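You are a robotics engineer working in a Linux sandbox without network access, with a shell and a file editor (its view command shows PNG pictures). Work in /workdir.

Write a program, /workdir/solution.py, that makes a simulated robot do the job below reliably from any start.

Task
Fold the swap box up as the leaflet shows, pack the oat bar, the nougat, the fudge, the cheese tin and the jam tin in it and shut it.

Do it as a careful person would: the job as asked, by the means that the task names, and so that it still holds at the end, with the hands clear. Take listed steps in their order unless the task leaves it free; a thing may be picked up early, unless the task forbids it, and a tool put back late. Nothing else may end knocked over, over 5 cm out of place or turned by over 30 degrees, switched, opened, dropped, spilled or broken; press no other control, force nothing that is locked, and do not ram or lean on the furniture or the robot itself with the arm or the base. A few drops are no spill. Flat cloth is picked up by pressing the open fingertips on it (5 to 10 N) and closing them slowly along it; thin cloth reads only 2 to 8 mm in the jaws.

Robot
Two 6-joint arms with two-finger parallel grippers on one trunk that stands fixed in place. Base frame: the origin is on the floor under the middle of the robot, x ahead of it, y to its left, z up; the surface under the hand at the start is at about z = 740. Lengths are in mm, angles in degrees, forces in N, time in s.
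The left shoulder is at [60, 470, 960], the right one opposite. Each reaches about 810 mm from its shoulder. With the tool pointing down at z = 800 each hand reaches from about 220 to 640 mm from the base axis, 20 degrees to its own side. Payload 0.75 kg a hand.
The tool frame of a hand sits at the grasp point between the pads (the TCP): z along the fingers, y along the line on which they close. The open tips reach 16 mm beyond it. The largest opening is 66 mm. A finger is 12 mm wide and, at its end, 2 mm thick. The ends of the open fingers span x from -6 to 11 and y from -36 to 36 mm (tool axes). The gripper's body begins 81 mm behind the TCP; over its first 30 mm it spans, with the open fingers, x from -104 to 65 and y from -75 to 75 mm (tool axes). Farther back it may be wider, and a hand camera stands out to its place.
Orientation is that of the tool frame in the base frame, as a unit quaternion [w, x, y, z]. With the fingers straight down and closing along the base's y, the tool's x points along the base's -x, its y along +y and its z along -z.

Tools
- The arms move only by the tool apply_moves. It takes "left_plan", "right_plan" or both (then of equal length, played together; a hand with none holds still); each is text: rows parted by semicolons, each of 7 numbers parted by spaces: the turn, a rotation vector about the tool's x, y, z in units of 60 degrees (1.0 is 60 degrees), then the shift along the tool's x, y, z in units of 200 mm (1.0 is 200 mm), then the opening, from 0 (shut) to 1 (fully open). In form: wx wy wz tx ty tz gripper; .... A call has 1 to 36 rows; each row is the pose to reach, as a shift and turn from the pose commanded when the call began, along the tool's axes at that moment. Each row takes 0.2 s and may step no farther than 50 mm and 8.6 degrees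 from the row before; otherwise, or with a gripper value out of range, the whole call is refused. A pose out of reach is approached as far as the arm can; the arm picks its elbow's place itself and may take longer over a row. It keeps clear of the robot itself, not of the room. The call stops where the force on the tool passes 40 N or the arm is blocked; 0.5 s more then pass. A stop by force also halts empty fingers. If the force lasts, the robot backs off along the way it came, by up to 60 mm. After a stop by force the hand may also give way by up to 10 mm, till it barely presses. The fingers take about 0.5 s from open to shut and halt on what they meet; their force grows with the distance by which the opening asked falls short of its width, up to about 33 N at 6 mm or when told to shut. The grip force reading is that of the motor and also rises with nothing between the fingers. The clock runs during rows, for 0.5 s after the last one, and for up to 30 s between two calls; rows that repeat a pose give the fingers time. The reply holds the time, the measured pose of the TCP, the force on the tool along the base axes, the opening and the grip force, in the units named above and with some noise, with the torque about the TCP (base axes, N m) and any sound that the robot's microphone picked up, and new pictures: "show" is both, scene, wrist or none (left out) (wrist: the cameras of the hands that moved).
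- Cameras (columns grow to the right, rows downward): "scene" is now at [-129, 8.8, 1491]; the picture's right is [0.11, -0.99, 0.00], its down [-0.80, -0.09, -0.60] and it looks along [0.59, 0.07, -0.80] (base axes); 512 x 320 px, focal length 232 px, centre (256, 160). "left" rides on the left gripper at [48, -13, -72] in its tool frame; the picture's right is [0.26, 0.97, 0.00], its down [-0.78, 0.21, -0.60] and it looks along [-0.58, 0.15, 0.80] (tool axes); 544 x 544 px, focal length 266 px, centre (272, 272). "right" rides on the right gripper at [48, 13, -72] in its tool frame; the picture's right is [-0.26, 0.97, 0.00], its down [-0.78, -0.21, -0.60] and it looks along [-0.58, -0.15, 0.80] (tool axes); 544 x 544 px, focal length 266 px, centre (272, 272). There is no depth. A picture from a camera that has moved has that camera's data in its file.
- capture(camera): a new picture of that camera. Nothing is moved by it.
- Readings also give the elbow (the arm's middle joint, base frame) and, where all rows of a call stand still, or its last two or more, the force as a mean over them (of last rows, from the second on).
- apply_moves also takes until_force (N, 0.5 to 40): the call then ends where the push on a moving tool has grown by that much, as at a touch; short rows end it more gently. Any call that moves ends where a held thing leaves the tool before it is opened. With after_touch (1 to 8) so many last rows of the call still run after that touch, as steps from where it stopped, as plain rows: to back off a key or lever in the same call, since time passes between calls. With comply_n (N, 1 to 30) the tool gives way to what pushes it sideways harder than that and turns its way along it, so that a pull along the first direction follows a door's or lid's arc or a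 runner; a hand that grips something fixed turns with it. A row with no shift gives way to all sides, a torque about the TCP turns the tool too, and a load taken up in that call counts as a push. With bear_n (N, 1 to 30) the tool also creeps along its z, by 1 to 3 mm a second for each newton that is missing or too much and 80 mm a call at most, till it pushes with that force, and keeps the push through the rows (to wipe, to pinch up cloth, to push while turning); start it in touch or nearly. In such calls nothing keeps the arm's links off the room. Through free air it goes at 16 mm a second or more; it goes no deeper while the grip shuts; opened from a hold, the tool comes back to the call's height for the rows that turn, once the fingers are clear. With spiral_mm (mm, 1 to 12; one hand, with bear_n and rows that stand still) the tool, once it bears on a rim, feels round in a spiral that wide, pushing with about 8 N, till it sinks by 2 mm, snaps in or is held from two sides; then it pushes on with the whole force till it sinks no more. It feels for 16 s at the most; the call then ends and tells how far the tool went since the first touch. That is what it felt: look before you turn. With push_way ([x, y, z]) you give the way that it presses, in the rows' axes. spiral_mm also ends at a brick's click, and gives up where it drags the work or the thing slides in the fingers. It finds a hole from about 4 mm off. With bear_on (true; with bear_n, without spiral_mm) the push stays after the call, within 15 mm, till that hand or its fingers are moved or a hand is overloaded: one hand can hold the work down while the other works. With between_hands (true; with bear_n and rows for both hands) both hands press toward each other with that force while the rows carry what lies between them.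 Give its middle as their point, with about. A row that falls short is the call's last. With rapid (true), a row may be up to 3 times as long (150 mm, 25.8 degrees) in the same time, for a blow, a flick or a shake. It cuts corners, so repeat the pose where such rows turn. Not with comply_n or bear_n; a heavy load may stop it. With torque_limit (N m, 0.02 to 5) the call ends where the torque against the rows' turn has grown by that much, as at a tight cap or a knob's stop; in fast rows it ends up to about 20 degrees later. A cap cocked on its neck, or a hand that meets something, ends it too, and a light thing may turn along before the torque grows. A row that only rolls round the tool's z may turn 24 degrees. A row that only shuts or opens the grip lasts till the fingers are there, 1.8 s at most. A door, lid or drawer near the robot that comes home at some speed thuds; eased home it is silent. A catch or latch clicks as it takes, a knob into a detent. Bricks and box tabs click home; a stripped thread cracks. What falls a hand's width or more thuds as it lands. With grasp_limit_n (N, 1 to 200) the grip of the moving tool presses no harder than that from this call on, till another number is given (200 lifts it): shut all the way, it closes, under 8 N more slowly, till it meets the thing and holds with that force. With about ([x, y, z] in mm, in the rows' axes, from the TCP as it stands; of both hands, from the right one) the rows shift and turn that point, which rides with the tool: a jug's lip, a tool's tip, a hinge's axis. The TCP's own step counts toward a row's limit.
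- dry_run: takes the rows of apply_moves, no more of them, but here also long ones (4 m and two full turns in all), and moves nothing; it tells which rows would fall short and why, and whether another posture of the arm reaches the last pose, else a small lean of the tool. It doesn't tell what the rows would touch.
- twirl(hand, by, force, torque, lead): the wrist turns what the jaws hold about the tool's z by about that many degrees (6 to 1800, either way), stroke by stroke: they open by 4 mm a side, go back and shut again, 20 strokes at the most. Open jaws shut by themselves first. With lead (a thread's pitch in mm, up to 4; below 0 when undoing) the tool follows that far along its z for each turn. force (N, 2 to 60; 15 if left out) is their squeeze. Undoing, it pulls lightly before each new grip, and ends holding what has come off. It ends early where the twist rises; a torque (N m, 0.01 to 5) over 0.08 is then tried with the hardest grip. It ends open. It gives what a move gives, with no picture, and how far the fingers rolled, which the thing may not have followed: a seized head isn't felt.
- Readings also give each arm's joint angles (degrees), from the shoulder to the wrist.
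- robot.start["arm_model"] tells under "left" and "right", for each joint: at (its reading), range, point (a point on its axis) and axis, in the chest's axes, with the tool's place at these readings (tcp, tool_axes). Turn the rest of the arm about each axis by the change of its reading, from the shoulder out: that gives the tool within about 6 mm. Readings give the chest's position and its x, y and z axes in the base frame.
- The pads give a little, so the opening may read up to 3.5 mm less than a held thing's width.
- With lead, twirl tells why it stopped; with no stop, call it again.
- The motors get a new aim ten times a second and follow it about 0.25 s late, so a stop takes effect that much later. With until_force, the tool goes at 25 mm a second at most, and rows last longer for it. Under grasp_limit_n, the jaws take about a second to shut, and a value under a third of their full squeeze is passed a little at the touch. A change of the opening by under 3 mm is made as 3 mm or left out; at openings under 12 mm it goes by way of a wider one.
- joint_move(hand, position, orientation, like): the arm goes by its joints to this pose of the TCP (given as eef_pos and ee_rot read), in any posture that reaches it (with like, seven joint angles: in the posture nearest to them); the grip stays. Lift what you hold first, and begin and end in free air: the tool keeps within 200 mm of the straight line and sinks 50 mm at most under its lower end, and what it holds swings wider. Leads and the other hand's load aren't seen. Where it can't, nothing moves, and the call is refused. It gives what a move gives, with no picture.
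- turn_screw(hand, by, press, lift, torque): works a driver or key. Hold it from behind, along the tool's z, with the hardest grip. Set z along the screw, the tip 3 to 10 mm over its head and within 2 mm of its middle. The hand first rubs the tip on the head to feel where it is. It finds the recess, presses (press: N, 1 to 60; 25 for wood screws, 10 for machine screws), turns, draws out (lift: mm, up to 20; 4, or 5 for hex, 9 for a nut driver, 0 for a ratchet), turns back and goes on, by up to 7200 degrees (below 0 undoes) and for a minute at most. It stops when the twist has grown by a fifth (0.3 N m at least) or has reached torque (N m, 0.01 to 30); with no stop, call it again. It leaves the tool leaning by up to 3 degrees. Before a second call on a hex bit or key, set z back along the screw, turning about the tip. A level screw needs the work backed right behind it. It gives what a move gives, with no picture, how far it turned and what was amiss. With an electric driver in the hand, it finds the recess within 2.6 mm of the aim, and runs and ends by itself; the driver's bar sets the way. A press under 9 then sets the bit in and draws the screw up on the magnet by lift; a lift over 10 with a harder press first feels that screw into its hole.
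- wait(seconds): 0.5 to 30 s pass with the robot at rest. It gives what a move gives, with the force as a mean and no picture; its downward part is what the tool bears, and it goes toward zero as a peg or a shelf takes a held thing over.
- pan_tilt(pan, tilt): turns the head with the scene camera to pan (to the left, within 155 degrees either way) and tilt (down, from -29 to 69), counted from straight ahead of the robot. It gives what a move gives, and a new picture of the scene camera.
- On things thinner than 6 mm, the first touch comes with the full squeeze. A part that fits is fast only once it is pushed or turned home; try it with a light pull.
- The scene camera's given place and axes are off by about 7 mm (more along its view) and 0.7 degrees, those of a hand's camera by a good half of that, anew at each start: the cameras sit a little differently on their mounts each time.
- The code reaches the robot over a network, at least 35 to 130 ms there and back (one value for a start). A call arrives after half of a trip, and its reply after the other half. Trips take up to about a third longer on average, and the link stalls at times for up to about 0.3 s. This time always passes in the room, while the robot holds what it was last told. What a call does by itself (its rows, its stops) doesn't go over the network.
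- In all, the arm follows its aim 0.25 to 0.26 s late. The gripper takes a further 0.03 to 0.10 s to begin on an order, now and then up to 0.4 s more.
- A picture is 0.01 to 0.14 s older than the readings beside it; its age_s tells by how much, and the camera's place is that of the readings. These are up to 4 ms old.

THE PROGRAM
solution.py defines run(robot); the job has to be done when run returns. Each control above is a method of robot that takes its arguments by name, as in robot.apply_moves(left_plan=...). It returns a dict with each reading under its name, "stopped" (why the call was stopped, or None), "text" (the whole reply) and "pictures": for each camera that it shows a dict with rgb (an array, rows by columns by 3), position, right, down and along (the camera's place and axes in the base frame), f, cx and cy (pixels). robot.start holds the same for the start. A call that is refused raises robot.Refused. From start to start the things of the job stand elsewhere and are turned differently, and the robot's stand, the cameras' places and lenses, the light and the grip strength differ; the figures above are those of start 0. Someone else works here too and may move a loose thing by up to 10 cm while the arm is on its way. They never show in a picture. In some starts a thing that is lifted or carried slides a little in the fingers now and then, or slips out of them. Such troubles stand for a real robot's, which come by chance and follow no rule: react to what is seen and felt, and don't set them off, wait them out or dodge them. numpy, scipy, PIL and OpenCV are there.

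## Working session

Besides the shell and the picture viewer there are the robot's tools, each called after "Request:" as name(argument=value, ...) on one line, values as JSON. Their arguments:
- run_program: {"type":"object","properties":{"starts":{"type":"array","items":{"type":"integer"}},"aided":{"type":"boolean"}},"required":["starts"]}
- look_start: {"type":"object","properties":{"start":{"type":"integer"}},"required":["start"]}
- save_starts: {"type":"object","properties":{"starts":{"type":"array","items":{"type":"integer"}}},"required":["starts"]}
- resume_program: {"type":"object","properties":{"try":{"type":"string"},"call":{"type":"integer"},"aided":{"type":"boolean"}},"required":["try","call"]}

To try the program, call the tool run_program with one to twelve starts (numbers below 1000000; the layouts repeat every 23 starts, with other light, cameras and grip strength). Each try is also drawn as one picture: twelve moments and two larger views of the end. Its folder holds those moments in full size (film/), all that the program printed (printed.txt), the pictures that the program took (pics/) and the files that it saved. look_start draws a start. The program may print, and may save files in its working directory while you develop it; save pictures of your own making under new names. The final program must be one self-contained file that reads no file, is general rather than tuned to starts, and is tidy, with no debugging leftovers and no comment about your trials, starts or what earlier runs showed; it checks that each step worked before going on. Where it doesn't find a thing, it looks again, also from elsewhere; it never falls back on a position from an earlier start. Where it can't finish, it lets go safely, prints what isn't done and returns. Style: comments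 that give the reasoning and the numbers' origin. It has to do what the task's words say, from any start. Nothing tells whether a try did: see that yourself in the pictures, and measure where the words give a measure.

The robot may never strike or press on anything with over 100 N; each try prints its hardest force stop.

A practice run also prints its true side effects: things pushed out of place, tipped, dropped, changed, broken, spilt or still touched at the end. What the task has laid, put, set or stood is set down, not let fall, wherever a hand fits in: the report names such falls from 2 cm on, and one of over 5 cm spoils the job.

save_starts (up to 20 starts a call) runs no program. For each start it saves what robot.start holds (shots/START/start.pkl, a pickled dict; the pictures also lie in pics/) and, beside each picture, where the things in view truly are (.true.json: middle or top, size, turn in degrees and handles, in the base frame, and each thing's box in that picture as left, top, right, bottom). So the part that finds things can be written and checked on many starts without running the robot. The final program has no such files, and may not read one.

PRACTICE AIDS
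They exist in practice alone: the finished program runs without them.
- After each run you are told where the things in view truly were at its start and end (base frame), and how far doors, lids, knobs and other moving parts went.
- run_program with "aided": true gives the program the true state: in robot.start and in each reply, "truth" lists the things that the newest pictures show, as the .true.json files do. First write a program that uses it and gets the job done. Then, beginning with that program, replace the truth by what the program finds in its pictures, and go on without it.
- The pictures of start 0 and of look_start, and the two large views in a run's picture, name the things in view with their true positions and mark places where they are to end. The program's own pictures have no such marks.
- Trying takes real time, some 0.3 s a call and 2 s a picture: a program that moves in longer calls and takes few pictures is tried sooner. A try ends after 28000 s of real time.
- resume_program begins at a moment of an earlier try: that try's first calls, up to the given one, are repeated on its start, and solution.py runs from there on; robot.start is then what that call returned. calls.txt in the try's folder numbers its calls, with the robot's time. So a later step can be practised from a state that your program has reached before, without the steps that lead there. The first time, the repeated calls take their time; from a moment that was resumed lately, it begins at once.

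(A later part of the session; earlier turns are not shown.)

```bash
cd /workdir; cat src/p2.py
```

```text
# ---------------------------------------------------------------- the box model

# The blank, in its own coordinates: u runs from the left side to the right side, v
# from the front wall to the lid. The figures are measured in pictures of it. A panel
# has its parent, a point on its hinge, the way it leads off that, and its outline.
Panel = namedtuple("Panel", "parent hinge outward outline")
CARD = 3.0
HALF_U, HALF_V = 101.5, 91.5    # from the base's middle to its hinges
WALL = 49.0
WALL_TOP = 7.0
EAR_V = 88.0                    # where the ears are hinged
LID = 172.3
WING_U = 96.0
LEFT, RIGHT, FRONT, BACK = -1, 1, -1, 1
NAME_U = {LEFT: "left", RIGHT: "right"}
NAME_V = {FRONT: "front", BACK: "back"}


def blank():
    def across(parent, *corners):
        v = corners[0][1]
        outline = list(corners) + [(-u, v) for u, v in corners[::-1]]
        return Panel(parent, (0, v), (0, np.sign(v)), outline)

    def beside(su, parent, hinge, outward, outline):
        return Panel(parent, (su * hinge[0], hinge[1]), (su * outward[0], outward[1]),
                     [(su * u, v) for u, v in outline])

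    panels = {"base": across(None, (101.5, -91.5), (101.5, 91.5))}
    for su, name in NAME_U.items():
        side = f"{name}_side"
        panels[side] = beside(su, "base", (101.5, 0), (1, 0), [
            (101.5, -88.5), (150.5, -88.5), (150.5, 88.5), (101.5, 88.5)])
        for sv, end in ((FRONT, -147), (BACK, 143.5)):
            panels[f"{name}_{NAME_V[sv]}_ear"] = beside(su, side, (125, sv * 88.5), (0, sv), [
                (104.5, sv * 88.5), (104.5, end), (138.5, end), (148.5, sv * 125),
                (148.5, sv * 88.5)])
    panels["front_wall"] = across("base", (103, -91.5), (103, -140.5))
    panels["wall_top"] = across("front_wall", (99, -140.5), (99, -147.4))
    panels["inner_wall"] = across("wall_top", (98, -147.4), (96, -193))
    panels["back_wall"] = across("base", (101.5, 91.5), (101.5, 140.7))
    panels["lid"] = across("back_wall", (97, 140.7), (97, 313))
    panels["flap"] = across("lid", (92, 313), (80, 355))
    for su, name in NAME_U.items():
        panels[f"{name}_wing"] = beside(su, "lid", (97, 230), (1, 0), [
            (97, 147), (107, 149.5), (117, 157), (126, 168), (133, 182), (137, 195),
            (137, 292), (97, 307)])
    return panels


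def outline_points(pitch=7):
    """Points round the panels: panel number, place, outward normal, and if on its hinge."""
    def along_hinge(panel, *ends):
        return panel.parent and norm((ends - np.array(panel.hinge)) @ panel.outward) < 0.1

    rows = []
    for number, (name, panel) in enumerate(PANELS.items()):
        corners = np.array(panel.outline, float)
        for a, b in zip(corners, np.roll(corners, -1, 0)):
            if any(child.parent == name and along_hinge(child, a, b) for child in PANELS.values()):
                continue
            out = unit((b - a)[::-1] * [1, -1])
            out *= np.sign(out @ (a - corners.mean(0)))
            count = max(1, int(norm(b - a) / pitch))
            rows += [(number, *(a + (b - a) * (k + 0.5) / count), *out, along_hinge(panel, a, b))
                     for k in range(count)]
    rows = np.array(rows)
    # The inner wall's two tabs stand out by the card's thickness.
    rows[(rows[:, 2] == -193) & (np.abs(np.abs(rows[:, 1]) - 55.5) < 17.5), 2] -= CARD
    return rows[:, 0].astype(int), rows[:, 1:3], rows[:, 3:5], rows[:, 5] > 0


def half_planes(outline):
    corners = np.array(outline, float)
    normals = (np.roll(corners, -1, 0) - corners)[:, ::-1] * [1, -1]
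    normals /= norm(normals)[:, None]
    normals *= np.sign(((corners - corners.mean(0)) * normals).sum(1))[:, None]
    return normals, (normals * corners).sum(1)


PANELS = blank()
NAMES = list(PANELS)
OWNER, RIM, RIM_OUT, CREASE = outline_points()
BOUNDS = [half_planes(panel.outline) for panel in PANELS.values()]
SLABS = [np.array([(u, v, z) for u, v in panel.outline for z in (-CARD / 2, CARD / 2)])
         for panel in PANELS.values()]
# A state of the box is its x, y and yaw, then the hinge angles (0 flat, 90 shut).
INDEX = {name: 3 + k for k, name in enumerate(NAMES[1:])}
STATE = 3 + len(INDEX)


class Box:
    """What is known of the box."""

    def __init__(self, state):
        self.state = np.array(state, float)
        self.origin = np.r_[state[:2], TABLE]
        self.yaw = state[2]
        self.axes = turned(Z * self.yaw)

    def __getitem__(self, hinge):
        return self.state[INDEX[hinge]]

    def bent(self, **angles):
        state = self.state.copy()
        state[[INDEX[hinge] for hinge in angles]] = list(angles.values())
        return Box(state)

    def placed(self, origin, yaw):
        return Box(np.r_[origin[:2], yaw, self.state[3:]])

    def way(self, u, v, z=0):
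        return self.axes @ [u, v, z]

    def point(self, u, v, z=0):
        return self.origin + self.way(u, v, z)

    def local(self, point):
        return (point - self.origin) @ self.axes

    def lid_frame(self, back_wall, lid):
        """The lid's hinge, the way along the lid and the normal of its inner face."""
        slope = back_wall + lid
        hinge = self.point(0, HALF_V + WALL * cos(back_wall), CARD / 2 + WALL * sin(back_wall))
        return hinge, self.way(0, cos(slope), sin(slope)), self.way(0, -sin(slope), cos(slope))


def panel_frames(state):
    """The axes and origin of each panel's middle plane."""
    axes, origins = [turned(Z * state[2])], [np.r_[state[:2], TABLE + CARD / 2]]
    for name, k in INDEX.items():
        parent, (u, v), (out_u, out_v), _ = PANELS[name]
        parent, hinge = NAMES.index(parent), np.array([u, v, 0])
        fold = turned([out_v * state[k], -out_u * state[k], 0])
        axes.append(axes[parent] @ fold)
        origins.append(axes[parent] @ (hinge - fold @ hinge) + origins[parent])
    return np.array(axes), np.array(origins)


def in_room(frames, index, local):
    """Where outline points are, given their places in their own panels."""
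    axes, origins = frames
    return np.einsum("nij,nj->ni", axes[OWNER[index]], local) + origins[OWNER[index]]


def hits(frames, eye, points, grow=0):
    """Where rays from eye meet each panel: 1 at their point, inf if they miss it."""
    found = []
    for axes, origin, (normals, limits) in zip(*frames, BOUNDS):
        start, ray = (eye - origin) @ axes, (points - eye) @ axes
        far = -start[2] / (ray[:, 2] + 1e-9)
        outside = ((start[:2] + ray[:, :2] * far[:, None]) @ normals.T - limits).max(1)
        found.append(np.where((far > 0) & (outside < grow), far, np.inf))
    return np.array(found)


def hanging_on(hinges):
    """Which outline points move with these hinges."""
    moving = set()
    for name, panel in PANELS.items():
        if name in hinges or panel.parent in moving:
            moving.add(name)
    return np.isin(OWNER, [NAMES.index(name) for name in moving])


# ------------------------------------------------------------------ the cameras

# Hue is (ln red/green, ln green/blue): shade doesn't change it, and a colour cast
# only shifts it. Card differs from the table along TAN.
TAN = np.array([0.6, 0.8], np.float32)
NOT_TAN = np.array([0.8, -0.6], np.float32)
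Edges = namedtuple("Edges", "index local pixel normal backed scale")


class Lens:
    """What is learnt about one camera.

    The scene camera's errors are a shift and a turn. A hand camera's are its arm's
    six joint offsets, the shift of the arm's foot, and the shift and turn of its
    mount. spread is their likely size, from the robot's description.
    """

    def __init__(self, name):
        self.name = name
        self.spread = np.array([6, 6, 6, 0.8, 0.8, 0.8] if name == "scene" else
                               [1, 0.5, 0.7, 2.5, 2.5, 2.5, 6, 6, 2, 3, 3, 4, 0.4, 0.4, 0.4])
        self.forget()

    def forget(self):
        self.errors = np.zeros(len(self.spread))
        self.card = self.table = None       # their hues in this camera


class View:
    """A picture, where it was taken from, and which of its pixels show card.

    slack is the small shift and turn by which this one picture may be off its
    camera's calibration. It is widest for a hand that is bent by pressing.
    """

    def __init__(self, lens, picture, q=None, pressing=False):
        self.lens, self.q = lens, q
        self.focus = picture["f"]
        self.centre = np.array([picture["cx"], picture["cy"]]) - 0.5
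        self.given = (np.array(picture["position"], float),
                      np.c_[picture["right"], picture["down"], picture["along"]])
        self.slack = np.zeros(6)
        self.spread = np.repeat((0.7, 0.05) if q is None else
                                (2.5, 1) if pressing else (1, 0.25), 3)
        self.seen = self.met = 0
        self.apply_errors()
        image = np.log(cv2.GaussianBlur(picture["rgb"].astype(np.float32), (0, 0), 0.7) + 4)
        self.light, self.hue = image.mean(2), image[..., :2] - image[..., 1:]
        if lens.card is None:
            self.learn_hues()
        self.sort_pixels()

    def apply_errors(self):
        """Place the camera, and note how its place follows from each of the errors."""
        errors, (p, R) = self.lens.errors, self.given
        if self.q is None:
            self.eye = self.pivot = p + errors[:3]
            self.axes, self.effect = turned(errors[3:]) @ R, np.eye(6)
            return
        hand, degree = self.lens.name, np.pi / 180
        read_p, read_R = forward(hand, self.q)
        true_p, true_R = forward(hand, self.q + errors[:6])
        self.pivot = true_p + errors[6:9]
        self.eye = self.pivot + true_R @ (read_R.T @ (p - read_p) + errors[9:12])
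        self.axes = true_R @ turned(errors[12:]) @ read_R.T @ R
        joints = jacobian(hand, self.q + errors[:6])
        joints[:3] *= 1000 * degree
        lever = np.cross(np.eye(3), self.eye - self.pivot) @ true_R * degree
        mount = np.block([[true_R, lever], [np.zeros((3, 3)), true_R]])
        self.effect = np.c_[joints, np.eye(6)[:, :3], mount]

    def camera(self, nudge=0):
        slack = self.slack + nudge
        turn = turned(slack[3:])
        return self.pivot + turn @ (self.eye - self.pivot) + slack[:3], turn @ self.axes

    def project(self, points, nudge=0):
        eye, axes = self.camera(nudge)
        ray = (points - eye) @ axes
        return self.centre + self.focus * ray[..., :2] / np.maximum(ray[..., 2:], 1)

    @staticmethod
    def sample(image, pixels):
        """The image's values at an array of pixels, 0 outside it."""
        pixels = pixels.astype(np.float32)
        return cv2.remap(image, pixels[..., 0], pixels[..., 1], cv2.INTER_LINEAR)

    def learn_hues(self):
        """In front of the robot, all that isn't dark is either card or table."""
        pixels = self.project(grid((410, 125, TABLE), (160, 275), 5))[None]
        hue, light = self.sample(self.hue, pixels)[0], self.sample(self.light, pixels)[0]
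        hue = hue[light > np.percentile(light, 90) - 0.9]
        tan = hue @ TAN > np.percentile(hue @ TAN, (8, 92)).mean()
        if tan.all() or not tan.any():
            raise Trouble("the blank isn't in view")
        self.lens.card, self.lens.table = np.median(hue[tan], 0), np.median(hue[~tan], 0)

    def sort_pixels(self):
        """card is 1 on card. free is 0 on the dark arms, which may hide anything."""
        off = self.hue - self.lens.card
        tan = off @ TAN / ((self.lens.card - self.lens.table) @ TAN)    # -1 on the table
        card = (np.clip(1 + tan, 0, 1) * np.clip(3 - 2.5 * tan, 0, 1)
                * np.clip(2 - np.abs(off @ NOT_TAN) / 0.1, 0, 1))
        sure = card > 0.85
        usual = np.percentile(self.light[sure], 60) if sure.any() else self.light.mean()
        self.card = (card * np.clip((self.light - usual + 1.3) / 0.3, 0, 1)).astype(np.float32)
        dark = ((self.card < 0.6) & (self.light < usual - 0.2)).astype(np.uint8)
        dark = cv2.morphologyEx(dark, cv2.MORPH_OPEN, np.ones((4, 4)))
        self.free = 1 - cv2.dilate(dark, np.ones((5, 5))).astype(np.float32)
        self.vote = (2 * self.card - 1) * self.free

    def cover(self, frames):
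        """The pixels of card less those of table that the model covers."""
        mask = np.zeros(self.vote[::2, ::2].shape, np.uint8)
        eye, axes = self.camera()
        for panel_axes, origin, slab in zip(*frames, SLABS):
            corners = slab @ panel_axes.T + origin
            if ((corners - eye) @ axes[:, 2]).min() > 15:
                pixels = np.round(self.project(corners) * 8).astype(np.int32)
                cv2.fillConvexPoly(mask, cv2.convexHull(pixels), 1, shift=4)
        return 4 * (mask * self.vote[::2, ::2]).sum()

    def edges(self, frames, pick=True, cropped=True):
        """The outline points that the box doesn't hide from this camera.

        backed are those with more of the box behind them; scale is in mm a pixel.
        """
        index = np.flatnonzero(pick & (OWNER >= 0))
        eye, camera_axes = self.camera()
        axes = frames[0][OWNER[index]]
        out, up = np.einsum("nij,nj->ni", axes[:, :, :2], RIM_OUT[index]), axes[:, :, 2]
        # Of the card's two faces, take the one whose edge makes the outline.
        local = np.c_[RIM[index], np.zeros(len(index))]
        sight = in_room(frames, index, local) - eye
        far_edge = np.where(CREASE[index], 1, np.sign((sight * out).sum(1)))
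        local[:, 2] = -CARD / 2 * np.sign((sight * up).sum(1)) * far_edge
        points = in_room(frames, index, local)
        pixel, depth = self.project(points), (points - eye) @ camera_axes[:, 2]
        along = self.project(points + np.cross(up, out)) - pixel
        normal = along[:, ::-1] * [1, -1] / (norm(along)[:, None] + 1e-9)
        normal *= np.sign((normal * (self.project(points + out) - pixel)).sum(1))[:, None]

        nearest = hits(frames, eye, points, grow=1)
        nearest[OWNER[index], np.arange(len(index))] = np.inf
        scale = depth / self.focus
        shown = (depth > 20) & (nearest.min(0) > 1 - 5 / norm(sight))
        shown &= norm(along) * scale > 0.25         # not seen end on
        if cropped:
            shown &= (np.abs(pixel - self.centre) < self.centre).all(1)
        beyond = np.c_[(pixel + 3 * normal - self.centre) / self.focus, np.ones(len(index))]
        backed = np.isfinite(hits(frames, eye, eye + beyond @ camera_axes.T)).any(0)
        shown &= ~(backed & CREASE[index])          # a crease shows only against the table
        return Edges(*(a[shown] for a in (index, local, pixel, normal, backed, scale)))

    def response(self, edges, reach):
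        """Edge strength (0 to 1) within reach pixels of each point, and where it counts.

        An edge against the table is a step in hue, one against card a step in light.
        """
        steps = np.arange(-reach - 2, reach + 3)[:, None]
        line = edges.pixel[:, None] + edges.normal[:, None] * steps
        aside = (edges.normal[:, ::-1] * [1.5, -1.5])[:, None]
        card, light, free = (np.mean([self.sample(image, line + k * aside) for k in (-1, 0, 1)], 0)
                             for image in (self.card, self.light, self.free))

        def fall(a):
            return (a[:, :-4] + a[:, 1:-3] - a[:, 3:-1] - a[:, 4:]) / 2

        outer = np.clip(fall(card) / 0.8, 0, 1)
        inner = np.tanh(np.abs(fall(light)) / 0.2) * np.minimum(card[:, :-4], card[:, 4:])
        clear = np.minimum(free[:, :-4], free[:, 4:]) > 0.9
        return np.where(edges.backed[:, None], inner, outer) * clear, clear


def grid(middle, half, pitch):
    """Points on a level grid that reaches half to either side of middle."""
    x, y = (np.arange(-h, h + 0.1, pitch) for h in half)
    return np.stack(np.meshgrid(x, y, 0), -1).reshape(-1, 3) + middle


# ------------------------------------------------------------- finding the box

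def find(view, state, span=140, swing=45):
    """Search widely for the place with card inside the outline and table outside."""
    frames = panel_frames(state)
    edges = view.edges(frames, cropped=False)
    outer = np.flatnonzero(~edges.backed)[::2]
    if len(outer) == 0:
        return state
    middle = np.r_[state[:2], 0]
    points = in_room(frames, edges.index[outer], edges.local[outer]) - middle
    places = grid(middle, (span, span), 8)
    reach = 12 / np.median(edges.scale)
    vote = cv2.GaussianBlur(view.vote, (0, 0), reach / 2)
    out = edges.normal[outer] * reach
    turns, marks = np.arange(-swing, swing + 1, 3.0), []
    for turn in turns:
        pixels = view.project(points @ turned(Z * turn).T + places[:, None])
        marks.append((view.sample(vote, pixels - out) - view.sample(vote, pixels + out)).mean(1))
    turn, place = np.unravel_index(np.argmax(marks), (len(turns), len(places)))
    return np.r_[places[place, :2], state[2] + turns[turn], state[3:]]


def match_edges(view, edges, reach):
    """For each point: the way (mm) to the best edge near it, its weight and its noise.

    The view also notes how much of the outer outline is seen, and how much is met.
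    """
    wide = int(np.clip(round(reach / np.median(edges.scale)), 2, 40))
    strength, clear = view.response(edges, wide)
    # Card against card is faint, and trusted only once the fit is close.
    strength[edges.backed] *= 0.6 if reach <= 8 else 0
    steps = np.arange(-wide, wide + 1)
    best = (strength * np.exp(-0.5 * (steps / wide) ** 2))[:, 1:-1].argmax(1) + 1
    before, peak, after = (strength[np.arange(len(best)), best + k] for k in (-1, 0, 1))
    fine = np.clip((after - before) / (2 * np.maximum(2 * peak - before - after, 1e-3)), -1, 1)
    miss = (steps[best] + fine) * edges.scale
    noise = np.hypot(0.6 * edges.scale, np.where(edges.backed, 1.5, 0.6))
    seen = ~edges.backed & clear[:, wide]
    view.seen = seen.sum()
    view.met = (seen & (peak > 0.2) & (np.abs(miss) < 2 + noise)).sum()
    return miss, (peak > 0.2) * peak / (2 * noise) ** 2, noise


def fit(views, start, spread, reaches=(16, 12, 8, 5, 3, 3), pick=True, lenses=()):
    """Pull the model's edges onto the pictures' by robust least squares.

    The unknowns are the parts of the state that have a spread, each view's slack and
    the errors of the given lenses. Each round looks for edges within its reach (mm).
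    """
    state, free = np.array(start, float), np.flatnonzero(spread)
    spreads = [spread[free]] + [v.spread for v in views] + [lens.spread for lens in lenses]
    ends = np.cumsum([len(part) for part in spreads])
    column = dict(zip([*views, *lenses], map(slice, ends, ends[1:])))
    prior, nudge = 1 / np.concatenate(spreads) ** 2, 0.01

    for reach in reaches:
        frames = panel_frames(state)
        nudged = [panel_frames(state + nudge * np.eye(STATE)[k]) for k in free]
        rows = [np.zeros((0, len(prior) + 3))]
        for view in views:
            edges = view.edges(frames, pick)
            view.seen = view.met = 0
            if len(edges.index) < 3:
                continue
            points = in_room(frames, *edges[:2])
            pixels = [view.project(in_room(other, *edges[:2])) for other in nudged]
            pixels += [view.project(points, nudge * way) for way in np.eye(6)]
            rates = (((pixels - edges.pixel) * edges.normal).sum(2) * edges.scale / nudge).T
            J = np.zeros((len(points), len(prior)))
            J[:, :len(free)], J[:, column[view]] = rates[:, :-6], rates[:, -6:]
            if view.lens in column:
                J[:, column[view.lens]] = rates[:, -6:] @ view.effect
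            rows.append(np.c_[(J, *match_edges(view, edges, reach))])
        rows = np.concatenate(rows)
        J, (miss, weight, noise) = rows[:, :-3], rows[:, -3:].T
        so_far = np.concatenate([(state - start)[free]] + [v.slack for v in views]
                                + [lens.errors for lens in lenses])
        step = np.zeros(len(prior))
        for allowed in reach / np.arange(1, 5):
            misfit = (miss - J @ step) / np.maximum(allowed, 1.5 * noise)
            weighted = J.T * weight / (1 + misfit ** 2) ** 2
            step = np.linalg.solve(weighted @ J + np.diag(prior), weighted @ miss - prior * so_far)
        state[free] += step[:len(free)]
        for lens in lenses:
            lens.errors = lens.errors + step[column[lens]]
        for view in views:
            view.slack = view.slack + step[column[view]]
            view.apply_errors()
    return state


def agreement(views):
    """The share of the outline that the last fit has met; little seen counts as poor."""
    return sum(view.met for view in views) / max(60, sum(view.seen for view in views))


def likeness(views, state, pick):
    """How well a state explains the pictures, in units of about one edge point."""
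    frames, mark = panel_frames(state), 0
    for view in views:
        scale = norm(view.eye - frames[1][0]) / view.focus
        trust = min(1, 1.5 / scale)         # a far camera blurs what it sees
        mark += trust * view.cover(frames) * scale ** 2 / 150
        edges = view.edges(frames, pick)
        if len(edges.index):
            strength, clear = view.response(edges, 2)
            strength = (strength * [0.6, 0.9, 1, 0.9, 0.6]).max(1)
            mark += trust * ((strength - np.where(edges.backed, 0.25, 0.3)) * clear[:, 2]).sum()
    return mark


def sweep(views, state, hinge):
    """Try a hinge through its whole range. It takes clear evidence to leave the start."""
    low = -60 if hinge.endswith("ear") else -10 if hinge in ("wall_top", "lid") else 0
    angles = np.arange(low, 111, 2.5)
    states = np.tile(state, (len(angles), 1))
    states[:, INDEX[hinge]] = angles
    pick = hanging_on([hinge])
    marks = [likeness(views, other, pick) for other in states]
    return states[np.argmax(marks + 4 * np.exp(-0.5 * ((angles - state[INDEX[hinge]]) / 8) ** 2))]


def measure(views, box, expected):
    """The box as the pictures show it, after work on the expected hinges.

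    Hinges in a row hide each other's errors, so they are searched twice: from where
    the work should have left them, and from where they were before it.
    """
    for view in views:
        view.slack = np.zeros(6)
    spread = np.r_[10, 10, 3, np.zeros(len(INDEX))]
    box = Box(fit(views, box.state, spread, pick=~hanging_on(expected)))
    hoped = box.bent(**expected).state
    starts = [hoped]
    if len(expected) > 1 and np.abs(hoped - box.state).max() > 15:
        starts.append(box.state)
    for hinge in expected:
        starts = [sweep(views, state, hinge) for state in starts]
        spread[INDEX[hinge]] = 3
    marks = [likeness(views, state, hanging_on(expected)) for state in starts]
    best = starts[-1] if marks[-1] > marks[0] + 4 else starts[0]
    return Box(fit(views, best, spread, (4, 3, 3)))


# ----------------------------------------------------------- finding the things

# size: the top's length and width. hue: relative to the table's. grip: a force that
# doesn't dent it (food dents from 7 N on). slot: its place (u, v) in the box.
# The bars go side by side at the back and the tins in front of them, which leaves
# 15 mm along the sides for the wings and 10 mm along the front for the flap.
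Thing = namedtuple("Thing", "name size hue grip slot")
Sighting = namedtuple("Sighting", "top heading mark")
THINGS = [Thing("oat bar", (92, 34), (-0.08, 0.27), 5, (-57, 35)),
          Thing("nougat", (80, 32), (0.70, 0.11), 5, (57, 36)),
          Thing("fudge", (70, 40), (0.01, 0.05), 5, (0, 42)),
          Thing("cheese tin", (52, 52), (0.16, 0.75), 10, (-45, -44)),
          Thing("jam tin", (52, 52), (-0.02, -0.07), 10, (45, -44))]
THING_HEIGHT = 18.0     # all five, to within a millimetre


def is_tin(thing):
    return thing.size[0] == thing.size[1]


def top_outline(thing, heading):
    """Points round a thing's top, from its middle, and their outward normals."""
    length, width = np.array(thing.size) / 2
    if is_tin(thing):
        # What stands out is the label, inside a rim 2 mm wide.
        normals = np.array([(cos(a), sin(a), 0) for a in range(0, 360, 18)])
        return normals * (width - 2), normals
    rows = [(k * length, t * width, 0, k, 0, 0) for k in (-1, 1) for t in np.linspace(-.75, .75, 4)]
    rows += [(t * length, k * width, 0, 0, k, 0) for k in (-1, 1) for t in np.linspace(-.9, .9, 6)]
    return [part @ turned(Z * heading).T for part in np.hsplit(np.array(rows), 2)]


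def sight(view, thing, middle, half):
    """The best place for a thing's top within half of middle, with a mark up to 1.

    Just inside its outline a top has the thing's hue. Across the outline that hue
    ends, or the light falls: side faces and the shade round them are darker. The
    mark is the share of the outline at which this holds.
    """
    hue = np.array(thing.hue, np.float32)
    tone = np.dstack([view.light, view.hue - view.lens.table]).astype(np.float32)
    like = np.exp(-0.5 * (norm(tone[..., 1:] - hue) / (0.03 + 0.3 * norm(hue))) ** 2)
    heading = 90
    for pitch, swing, turn, gap in ((4, 90, 7.5, 3.5), (1, 6, 1.5, 2)):
        places = grid(middle, half, pitch)
        if pitch > 1:       # leave out the places that have nothing of that hue
            near = view.sample(cv2.blur(like, (15, 15)), view.project(places)[:, None])[:, 0]
            places = places[near >= min(0.1, near.max())]
        headings = heading + (np.zeros(1) if is_tin(thing) else np.arange(-swing, swing + 1, turn))
        marks = []
        for candidate in headings:
            points, normals = top_outline(thing, candidate)
            inside, outside = (view.project(places[:, None] + points + normals * k * gap)
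                               for k in (-1, 1))
            beyond = view.sample(tone, outside)
            fall = view.sample(tone, inside) - beyond
            step = np.maximum(fall[..., 0] / 0.12, fall[..., 1:] @ hue / (0.4 * hue @ hue + 0.01))
            marks.append((view.sample(like, inside) * np.tanh(step) * (beyond[..., 0] > 0)).mean(1))
        turn, place = np.unravel_index(np.argmax(marks), (len(headings), len(places)))
        middle, heading, half = places[place], headings[turn], (5, 5)
    return Sighting(middle, heading, np.max(marks))
```

```bash
cd /workdir; cat src/p3.py; cat src/dev.py; cat build.sh
```

```text
# --------------------------------------------------------------------- the job

# Where a hand holds the box down with its shut fingertips, and how it leans there.
# Each spot is over 12 mm from any crease, whose groove would grip the tips, and each
# lean keeps that hand out of the way of the one that works.
Spot = namedtuple("Spot", "hand u v lean")
DRAG = Spot("left", 0, 60, (25, -60, 0))
SWING = Spot("left", 50, 175, (0, -40, 0))
PIVOT = Spot("right", 0, -58, (40, 90, -70))
HOLD_SIDE = {su: Spot("right", -8 * su, -58, (40, 90, 70 * su)) for su in (LEFT, RIGHT)}
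HOLD_EAR = {(LEFT, BACK): HOLD_SIDE[LEFT],
            (LEFT, FRONT): Spot("right", 58, -128, (37, 88, 167)),
            (RIGHT, BACK): PIVOT,
            (RIGHT, FRONT): Spot("right", -63, -128, (30, 96, 114))}
HOLD_FRONT = Spot("left", 5, 15, (30, -92, -50))
HOLD_LID = Spot("right", 0, 45, (32, 75, 0))

# Where the box is put for each kind of work, so that both hands reach it, stay off
# the robot's deck, and keep clear of the things and of the rig on the left.
AT_SIDE = {LEFT: (412, 128), RIGHT: (362, 132)}
AT_EARS = {LEFT: (412, 128), RIGHT: (338, 160)}
AT_FRONT, AT_LOCK, AT_LID, AT_PACK = (338, 155), (335, 92), (400, 50), (335, 55)
YAW = 2.0

# Where a hand's camera looks at the box from: its aim (u, v), height and lean.
Stand = namedtuple("Stand", "hand u v height lean")
ABOVE = {su: Stand("left", 35 * su, 0, 340, (12, 0, 0)) for su in (LEFT, 0, RIGHT)}
FROM_FRONT = Stand("right", 0, -130, 260, (25, 90, 0))
OVER_LID = Stand("left", 0, 190, 420, (15, -20, 0))

# Hand poses (x, y, height, tilt, heading, roll) for the calibration. Each has the
# blank in view wherever it lies, and together they turn every joint widely.
CALIBRATION = {
    "left": [(430, 70, 210, 35, -130, 140), (280, 40, 140, 25, 60, 80),
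             (320, 250, 160, 35, 150, -170), (340, 220, 160, 40, -70, -80),
             (490, -20, 140, 40, -50, 90), (390, 190, 150, 35, 80, -110),
             (300, 140, 160, 35, 170, -20), (310, 30, 170, 35, -30, -150)],
    "right": [(390, -110, 170, 30, -60, 100), (280, 120, 140, 40, 10, 140),
              (520, -90, 220, 25, 60, -80), (310, 160, 160, 40, 90, -60),
              (420, -110, 210, 40, 0, -110), (300, -100, 140, 35, 170, 110),
              (370, -110, 130, 35, 90, 130), (380, -100, 120, 35, 180, -80)]}
PARKED = {"left": (370, 330, 1040), "right": (370, -220, 900)}


class Hands:
    """Looking at the box, getting about it, holding it and shifting it."""

    def __init__(self, robot):
        self.link = Link(robot)
        self.scene = Lens("scene")
        self.arms = {hand: Arm(self.link, hand, Lens(hand)) for hand in SIDE}
        self.left, self.right = self.arms.values()
        self.left.other, self.right.other = self.right, self.left
        self.box = None
        self.expected = {}      # hinges worked on since the last look, and their due angles

    # Looking

    def view(self, arm=None):
        if arm is None:
            return View(self.scene, self.link.picture("scene"))
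        return View(arm.lens, self.link.picture(arm.hand), arm.q, arm.pressing)

    def calibrate(self):
        """Find the blank, and from many views of it the errors of arms and cameras."""
        to_table = np.array([410, 20, TABLE]) - self.link.robot.start["pictures"]["scene"]["position"]
        self.link.call("pan_tilt", pan=bearing(*to_table[:2]),
                       tilt=min(69, bearing(norm(to_table[:2]), -to_table[2])))
        self.park(self.right)
        self.park(self.left)
        lenses = [self.scene, self.left.lens, self.right.lens]
        views = [self.view()]
        for arm in self.arms.values():
            for x, y, height, *lean in CALIBRATION[arm.hand]:
                arm.jump(Pose(np.array([x, y, TABLE + height]), leaning(*lean), OPEN))
                arm.go(STAY)
                views.append(self.view(arm))
            self.park(arm)
        # Anywhere in front of the robot will do as a start: the search is wide.
        flat, spread = np.r_[390, 65, 8, np.zeros(len(INDEX))], np.r_[30, 30, 10, np.zeros(len(INDEX))]
        before, after = (fit([view], find(view, flat, span=184), spread)
                         for view in (views[0], self.view()))
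        state = fit(views, after, spread, (40, 40, 25, 16, 8, 5, 3, 3), lenses=lenses)
        # If someone has moved the blank meanwhile, the views don't belong together.
        if norm(before - after) < 5 and agreement(views) > 0.8:
            self.box = Box(state)
        else:
            for lens in lenses:
                lens.forget()
        for arm in self.arms.values():
            arm.want = arm.pose._replace(w=arm.want.w)

    def aim_camera(self, arm, target, height, lean):
        """Put a hand's camera over target, where its open fingers don't hide that."""
        axes = leaning(*lean)
        ray = axes @ unit([-0.2, 0, 1])
        camera = axes @ [48, -13 * SIDE[arm.hand], -72]
        self.reach(arm, Pose(target + ray * height / ray[2] - camera, axes, OPEN))
        arm.go(STAY)

    def look(self, stand=None):
        """Measure the box's place and the hinges that have been worked on."""
        if stand:
            self.aim_camera(self.arms[stand.hand], self.box.point(stand.u, stand.v), *stand[3:])
        views = [self.view()]
        views += [self.view(arm) for arm in self.arms.values()
                  if stand and arm.hand == stand.hand or norm(arm.pose.p - self.box.origin) < 250]
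        box = measure(views, self.box, self.expected)
        share = agreement(views)
        if share < 0.85:        # it may have been moved a long way
            found = Box(find(views[0], self.box.bent(**self.expected).state))
            other = measure(views, self.box.placed(found.origin, found.yaw), self.expected)
            if agreement(views) > share:
                box, share = other, agreement(views)
        if share < 0.6:
            raise Trouble("the box can't be made out")
        self.box, self.expected = box, {}

    def recover(self):
        """After trouble: get clear, and look until the box is found again."""
        self.back_off()
        if self.box is None:
            return
        for stand in (ABOVE[0], FROM_FRONT, OVER_LID):
            try:
                return self.look(stand)
            except Trouble:
                for arm in self.arms.values():
                    self.park(arm)
                self.expected = {hinge: self.box[hinge] for hinge in INDEX} | self.expected
        raise Trouble("the box can't be found")

    # Getting about

    def travel_height(self, arm):
        """75 mm over the box. The right hand keeps away from a lid that lies back."""
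        if self.box is None:
            return TABLE + 125
        top = 0
        for box in (self.box, self.box.bent(**self.expected)):
            if arm is self.left or box["back_wall"] > 35:
                corners = [slab @ axes.T + origin
                           for axes, origin, slab in zip(*panel_frames(box.state), SLABS)]
                top = max(top, np.concatenate(corners)[:, 2].max())
        return max(TABLE + 125, top + 75)

    def rise(self, arm):
        if arm.pressing:        # let the arm unbend first, or it would drag the box
            arm.go(Pose(arm.pose.p), STAY, STAY, STAY, load=0)
            arm.by(Z * 22, step=8)
            arm.take_height()
        climb = self.travel_height(arm) - arm.want.p[2]
        if climb > 5:
            arm.by(Z * climb, load=0)

    def reach(self, arm, pose):
        """Go up, across and down to pose. An idle hand that is in the way is parked."""
        self.rise(arm)
        over = moved(pose, Z * max(0, self.travel_height(arm) - pose.p[2]))
        if not arm.other.pressing and arm.gap([over, pose]) < 100:
            self.park(arm.other)
        arm.jump(over)
        if over.p[2] > pose.p[2]:
            arm.go(pose)

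    def park(self, arm):
        self.rise(arm)
        arm.jump(Pose(np.array(PARKED[arm.hand], float), leaning(0, 0), arm.want.w))

    def back_off(self):
        """Set down what is carried, let go and rise, the upper hand first."""
        for arm in sorted(self.arms.values(), key=lambda arm: -arm.pose.p[2]):
            for _ in range(3):
                try:
                    carrying, arm.carrying = arm.carrying, False
                    if carrying and arm.pose.w > 10:
                        arm.land(3)
                    if arm.tip()[2] < self.travel_height(arm) - 25:
                        if arm.pose.w > 0.8:
                            arm.go(Pose(w=min(OPEN, arm.pose.w + 20)), STAY, load=0)
                        arm.by(-25 * arm.want.R[:, 2], step=8, load=0)
                    self.rise(arm)
                    break
                except Trouble:
                    continue

    # Holding and shifting the box

    def is_on(self, spot):
        arm = self.arms[spot.hand]
        return (norm(arm.tip() - self.box.point(spot.u, spot.v, CARD)) < 12
                and norm(turn_of(arm.pose.R.T @ leaning(*spot.lean))) < 9)

    def touch(self, spot):
        """Set a hand's shut fingertips on a spot."""
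        arm = self.arms[spot.hand]
        if not self.is_on(spot):
            self.reach(arm, tip_at(self.box.point(spot.u, spot.v, 14), leaning(*spot.lean)))
            arm.land(8)
        return arm

    def lies_at(self, place, within, skew=7):
        return norm(self.box.origin[:2] - place) < within and abs(self.box.yaw - YAW) < skew

    def brace(self, spot, stand, place=None):
        """Have the box at place, held down on spot, and seen since it was last touched."""
        holder = self.arms[spot.hand]
        for _ in range(4):
            if holder.pressing and self.is_on(spot) and (not place or self.lies_at(place, 18)):
                return
            if place:
                self.bring(place)
            self.rise(holder.other)
            # The folds push the box with up to 13 N, and pads grip card with about 0.8.
            self.touch(spot).bear(18, bear_on=True)
            self.look(stand)
        raise Trouble("the box can't be held")

    def bring(self, place):
        """Turn and slide the open blank to place."""
        for _ in range(4):
            if abs(self.box.yaw - YAW) > 6:
                self.swing()
            elif not self.lies_at(place, 11):
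                self.drag(place)

    def swing(self):
        """Turn the blank by its lid, about the right hand's fingertips."""
        self.rise(self.left)
        self.touch(PIVOT).bear(6, bear_on=True)
        arm = self.touch(SWING)
        for _ in range(4):
            angle = YAW - self.box.yaw
            if abs(angle) < 3:
                break
            angle += 2 * np.sign(angle)     # what the arm's give takes up
            pivot = self.right.tip()
            lever = level(arm.tip() - pivot)
            arm.go(*[Pose(arm.want.p + turned(Z * a) @ lever - lever)
                     for a in np.linspace(0, angle, int(abs(angle) / 1.5) + 2)[1:]],
                   load=unit(np.cross(Z, lever)) * 4 * np.sign(angle) - Z * 15)
            origin = pivot + turned(Z * angle) @ (self.box.origin - pivot)
            self.box = self.box.placed(origin, self.box.yaw + angle)
            self.look()
        self.rise(arm)

    def drag(self, place):
        """Slide the blank under the left fingertips, which grip it better than the table."""
        self.rise(self.right)
        arm = self.touch(DRAG)
        for _ in range(2):
            shift = np.r_[place, TABLE] - self.box.origin
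            if norm(shift) < 8:
                break
            arm.by(shift, load=unit(shift) * 4 - Z * 11, step=8)
            arm.go(load=-Z * 8)
            self.box = self.box.placed(place, self.box.yaw)
            self.look()
        self.rise(arm)

    def astride(self, z, tilt=0, v=-88, opening=0, u=0):
        """The right hand from above, with a finger on either side of the front wall."""
        axes = frame(self.box.way(0, sin(tilt), -cos(tilt)), self.box.way(0, 1))
        return tip_at(self.box.point(u, v, z), axes, opening)

    def pinch_wall(self, u=0):
        """Take the finished front wall, which is the box's one stiff handle."""
        self.rise(self.left)
        self.reach(self.right, self.astride(20, opening=28, u=u))
        self.right.grip(0)
        if not 5 < self.right.pose.w < 14:      # it reads about 9 mm
            raise Trouble("the front wall isn't in the jaws")

    def release_wall(self):
        self.right.go(load=0)
        self.right.grip(26)
        self.rise(self.right)

    def carry(self, place):
        """Slide the box by its front wall."""
        for _ in range(3):
            if self.lies_at(place, 12, skew=5):
                return
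            self.pinch_wall()
            self.box = self.box.placed(place, YAW)
            self.right.go(self.astride(21), step=10, turn=2)
            self.release_wall()
            self.look(OVER_LID)
        if not self.lies_at(place, 20):
            raise Trouble("the box won't go to its place")


class Section:
    """The upright plane across a hinge, in which one finger of an open hand works.

    d leads out from the hinge along the flat panel, z up, and t along the hinge, away
    from the arm. The hand leans that way by lean, which lengthens its reach.
    """

    def __init__(self, box, arm, hinge, outward, finger, lean=0):
        self.arm, self.finger, self.lean = arm, finger, lean
        self.origin, self.out = box.point(*hinge), box.way(*outward)
        along = np.cross(self.out, Z)
        self.along = along * np.sign(along @ (self.origin - SHOULDER[arm.hand]))
        self.axes = frame(self.along * sin(lean) - Z * cos(lean), self.out * finger)

    def pose(self, d, z, tilt=8, opening=OPEN, t=0):
        point = self.origin + self.out * d + Z * z + self.along * t
        return tip_at(point, turned(np.cross(Z, self.out) * tilt) @ self.axes, opening, self.finger)

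    def tip(self):
        """The fingertip's d, z and t."""
        return np.array([self.out, Z, self.along]) @ (self.arm.tip(self.finger) - self.origin)


# ======================= development hooks (not part of the final program) =======================
import sys,os,pickle,copy,time
np.set_printoptions(precision=1,suppress=True,linewidth=200)
SHORT=dict(zip(INDEX,'Ls Lfe Lbe Rs Rfe Rbe fw wt iw bw lid flap Lw Rw'.split()))
TN={'swap box '+k.replace('_',' ').replace('flap','lid flap').replace(' wing',' lid wing'):k for k in INDEX}
class D: n=0; job=None; true={k:0 for k in INDEX}; shown=dict(true); fresh=set(); tpose=np.zeros(3); gauge=np.zeros(3); things={}; pics=[]; hist={}; step=0; tilt=0; lastbox=None
def log(*a):
    with open('log.txt','a') as f: print(*a,file=f)
def note(r):
    T={t['name']:t for t in r.get('truth') or []}
    for n,t in T.items():
        if n in TN and 'now' in t: D.true[TN[n]]=t['now']; D.fresh.add(TN[n])
        if n in [x.name for x in THINGS]: D.things[n]=t
    if 'swap box' in T:
        import lib; O,B=lib.boxpose(r); D.tpose=np.r_[O[:2],bearing(*B[:2,0])]; D.tilt=T['swap box']['tilt']
def changes():
    o=' '.join(f'{SHORT[k]}={v:.0f}' for k,v in D.true.items() if abs(v-D.shown[k])>1.5); D.shown={k:v if abs(v-D.shown[k])>1.5 else D.shown[k] for k,v in D.true.items()}
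    if D.lastbox is None or np.abs(D.tpose-D.lastbox).max()>2: o+=f' box{D.tpose.round().astype(int)}'; D.lastbox=D.tpose
    return o+(f' TILT{D.tilt:.0f}' if D.tilt>2 else '')
def where():
    f=sys._getframe(2); o=[]
    while f:
        if isinstance(f.f_locals.get('self'),Hands) and f.f_code.co_name not in('achieve','dev_achieve','dev_look'): o.append(f'{f.f_code.co_name}:{f.f_lineno}' if not o else f.f_code.co_name)
        f=f.f_back
    return o
_call=Link.call
def dev_call(self,name,**kw):
    r=_call(self,name,**kw); D.n+=1; note(r); j=D.job; w=where(); import lib
    a=j.left if 'left_plan' in kw else j.right; B=j.box.axes if j.box else np.eye(3); ch=changes(); x=lib.extra(r)
    quiet=w and w[0].split(':')[0] in('reach','rise','park','aim_camera','calibrate','touch','brace')
    if ch or x or not quiet: log(f"#{D.n} {'<'.join(w[:2])} {a.hand[0].upper()} e{np.round((a.pose.p-a.want.p)@B).astype(int)} F{np.round(np.array(r[a.hand+'_force'])@B).astype(int)} w{a.pose.w:.1f} {ch}"+(' !!'+x[:170] if x else ''))
    q=a.q
    if name=='apply_moves' and min(*(q-LOWEST),*(HIGHEST-q))<2.5: log('  LIMIT',q)
    return r
Link.call=dev_call
def dev_picture(self,camera):
    r=self.robot.capture(camera=camera); note(r); return r['pictures'][camera]
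Link.picture=dev_picture
_vinit=View.__init__
def dev_vinit(self,lens,picture,q=None,pressing=False): D.pics.append((lens.name,picture,q,pressing)); _vinit(self,lens,picture,q,pressing)
View.__init__=dev_vinit
def keep(tag,**d):
    j=D.job; os.makedirs('looks',exist_ok=True)
    pickle.dump(dict(d,shots=D.pics,lenses={l.name:(l.errors,l.card,l.table) for l in(j.scene,j.left.lens,j.right.lens)},true=dict(D.true),fresh=set(D.fresh),tpose=D.tpose,gauge=D.gauge,things=dict(D.things)),open(f'looks/{D.n:04d}_{tag}.pkl','wb')); D.pics=[]
_cal=Hands.calibrate
def dev_cal(self):
    D.pics=[]; _cal(self)
    if self.box: D.gauge=self.box.state[:3]-D.tpose
    keep('cal'); log('cal',self.box and self.box.state[:3],D.tpose,D.share,self.scene.errors,self.left.lens.errors,self.right.lens.errors)
Hands.calibrate=dev_cal
_agree=agreement
def agreement(views): D.share=' '.join(f'{v.met}/{v.seen}' for v in views); return _agree(views)
_look=Hands.look
def dev_look(self,stand=None):
    D.pics=[]; prior,exp=self.box.state,dict(self.expected); v=self.view
    def view(arm=None):
        if arm is None: D.fresh=set()
        return v(arm)
    self.view=view
    try: _look(self,stand)
    finally:
        del self.view; keep('look',prior=prior,expected=exp,got=self.box.state); d=self.box.state[:3]-D.tpose-D.gauge
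        bad=np.abs(d).max()>4 or any(k in D.fresh and abs(self.box[k]-D.true[k])>5 for k in INDEX if k in exp)
        log(f"#{D.n} look {self.box.state[:3].round().astype(int)} d{d} {D.share} "+' '.join(f"{SHORT[k]}:{self.box[k]:.0f}/{D.true[k]:.0f}{'' if k in D.fresh else '?'}" for k in exp),changes(),'BADLOOK'*int(bad))
Hands.look=dev_look
_sight=sight
def sight(view,thing,middle,half):
    s=_sight(view,thing,middle,half); t=D.things.get(thing.name); j=D.job
    if D.pics: keep('thing',name=thing.name,middle=middle,half=half,box=j.box.state)
    if s.mark>.3 or half[0]<140: log(f"#{D.n} sight {thing.name} {s.top[:2]} {s.heading:.0f} mark {s.mark:.2f} uv{j.box.local(s.top)[:2].round()}",t and f"d{s.top[:2]-t['centre'][:2]-D.gauge[:2]} z{t['centre'][2]} yaw{t['yaw']} tilt{t.get('tilt')}")
    return s
_recover=Hands.recover
_tinit=Trouble.__init__
def dev_trouble(self,*a): log(f'#{D.n} TROUBLE',*a,where()[:3]); _tinit(self,*a)
Trouble.__init__=dev_trouble
def snapshot(j):
    return copy.deepcopy(dict(t=j.link.last['t'],step=D.step,clicks=j.link.clicks,box=j.box and j.box.state,expected=j.expected,finished=j.finished,sightings={k:tuple(v) for k,v in j.sightings.items()},
      lenses=[(l.errors,l.card,l.table) for l in(j.scene,j.left.lens,j.right.lens)],arms=[(tuple(a.want),tuple(a.command),a.way,a.load,a.carrying) for a in(j.left,j.right)],D=(D.n,D.true,D.shown,D.tpose,D.gauge,D.things)))
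def run(robot):
    j=D.job=Job(robot); first=0; note(robot.start)
    if robot.start['t']>0:
        H=pickle.load(open(open('/workdir/resume.txt').read().split()[0]+'/state.pkl','rb')); s=min(H.values(),key=lambda s:abs(s['t']-robot.start['t']))
        first=s['step']; j.link.clicks=s['clicks']; j.box=Box(s['box']); j.expected=s['expected']; j.finished=s['finished']; j.sightings={k:Sighting(*v) for k,v in s['sightings'].items()}
        for l,v in zip((j.scene,j.left.lens,j.right.lens),s['lenses']): l.errors,l.card,l.table=v
        for a,(w,c,a.way,a.load,a.carrying) in zip((j.left,j.right),s['arms']): a.want,a.command=Pose(*w),Pose(*c)
        D.n,D.true,D.shown,D.tpose,D.gauge,D.things=s['D']; D.hist={k:v for k,v in H.items() if k<=D.n}
    steps=list(j.steps())
    try:
        for k,(name,done,attempt) in list(enumerate(steps))[first:]:
            D.step=k; log(f'== {k} {name} @{D.n} t{j.link.last["t"]:.0f}')
            def marked():
                D.hist[D.n]=snapshot(j); log(f'-- try @{D.n}'); attempt()
            if not j.achieve(done,marked): print('NOT DONE',k,name,'@',D.n); log('NOT DONE'); break
        else: print('DONE'); log('== DONE')
        j.leave()
    finally: pickle.dump(D.hist,open('state.pkl','wb'))
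#!/bin/bash
# build.sh dev|final
cd /workdir; cat src/p[1-4].py > final.py
if [ "$1" = final ]; then cp final.py solution.py; else (cat final.py; echo "import sys; sys.path.insert(0,'/workdir')"; cat src/dev.py) > solution.py; fi
```

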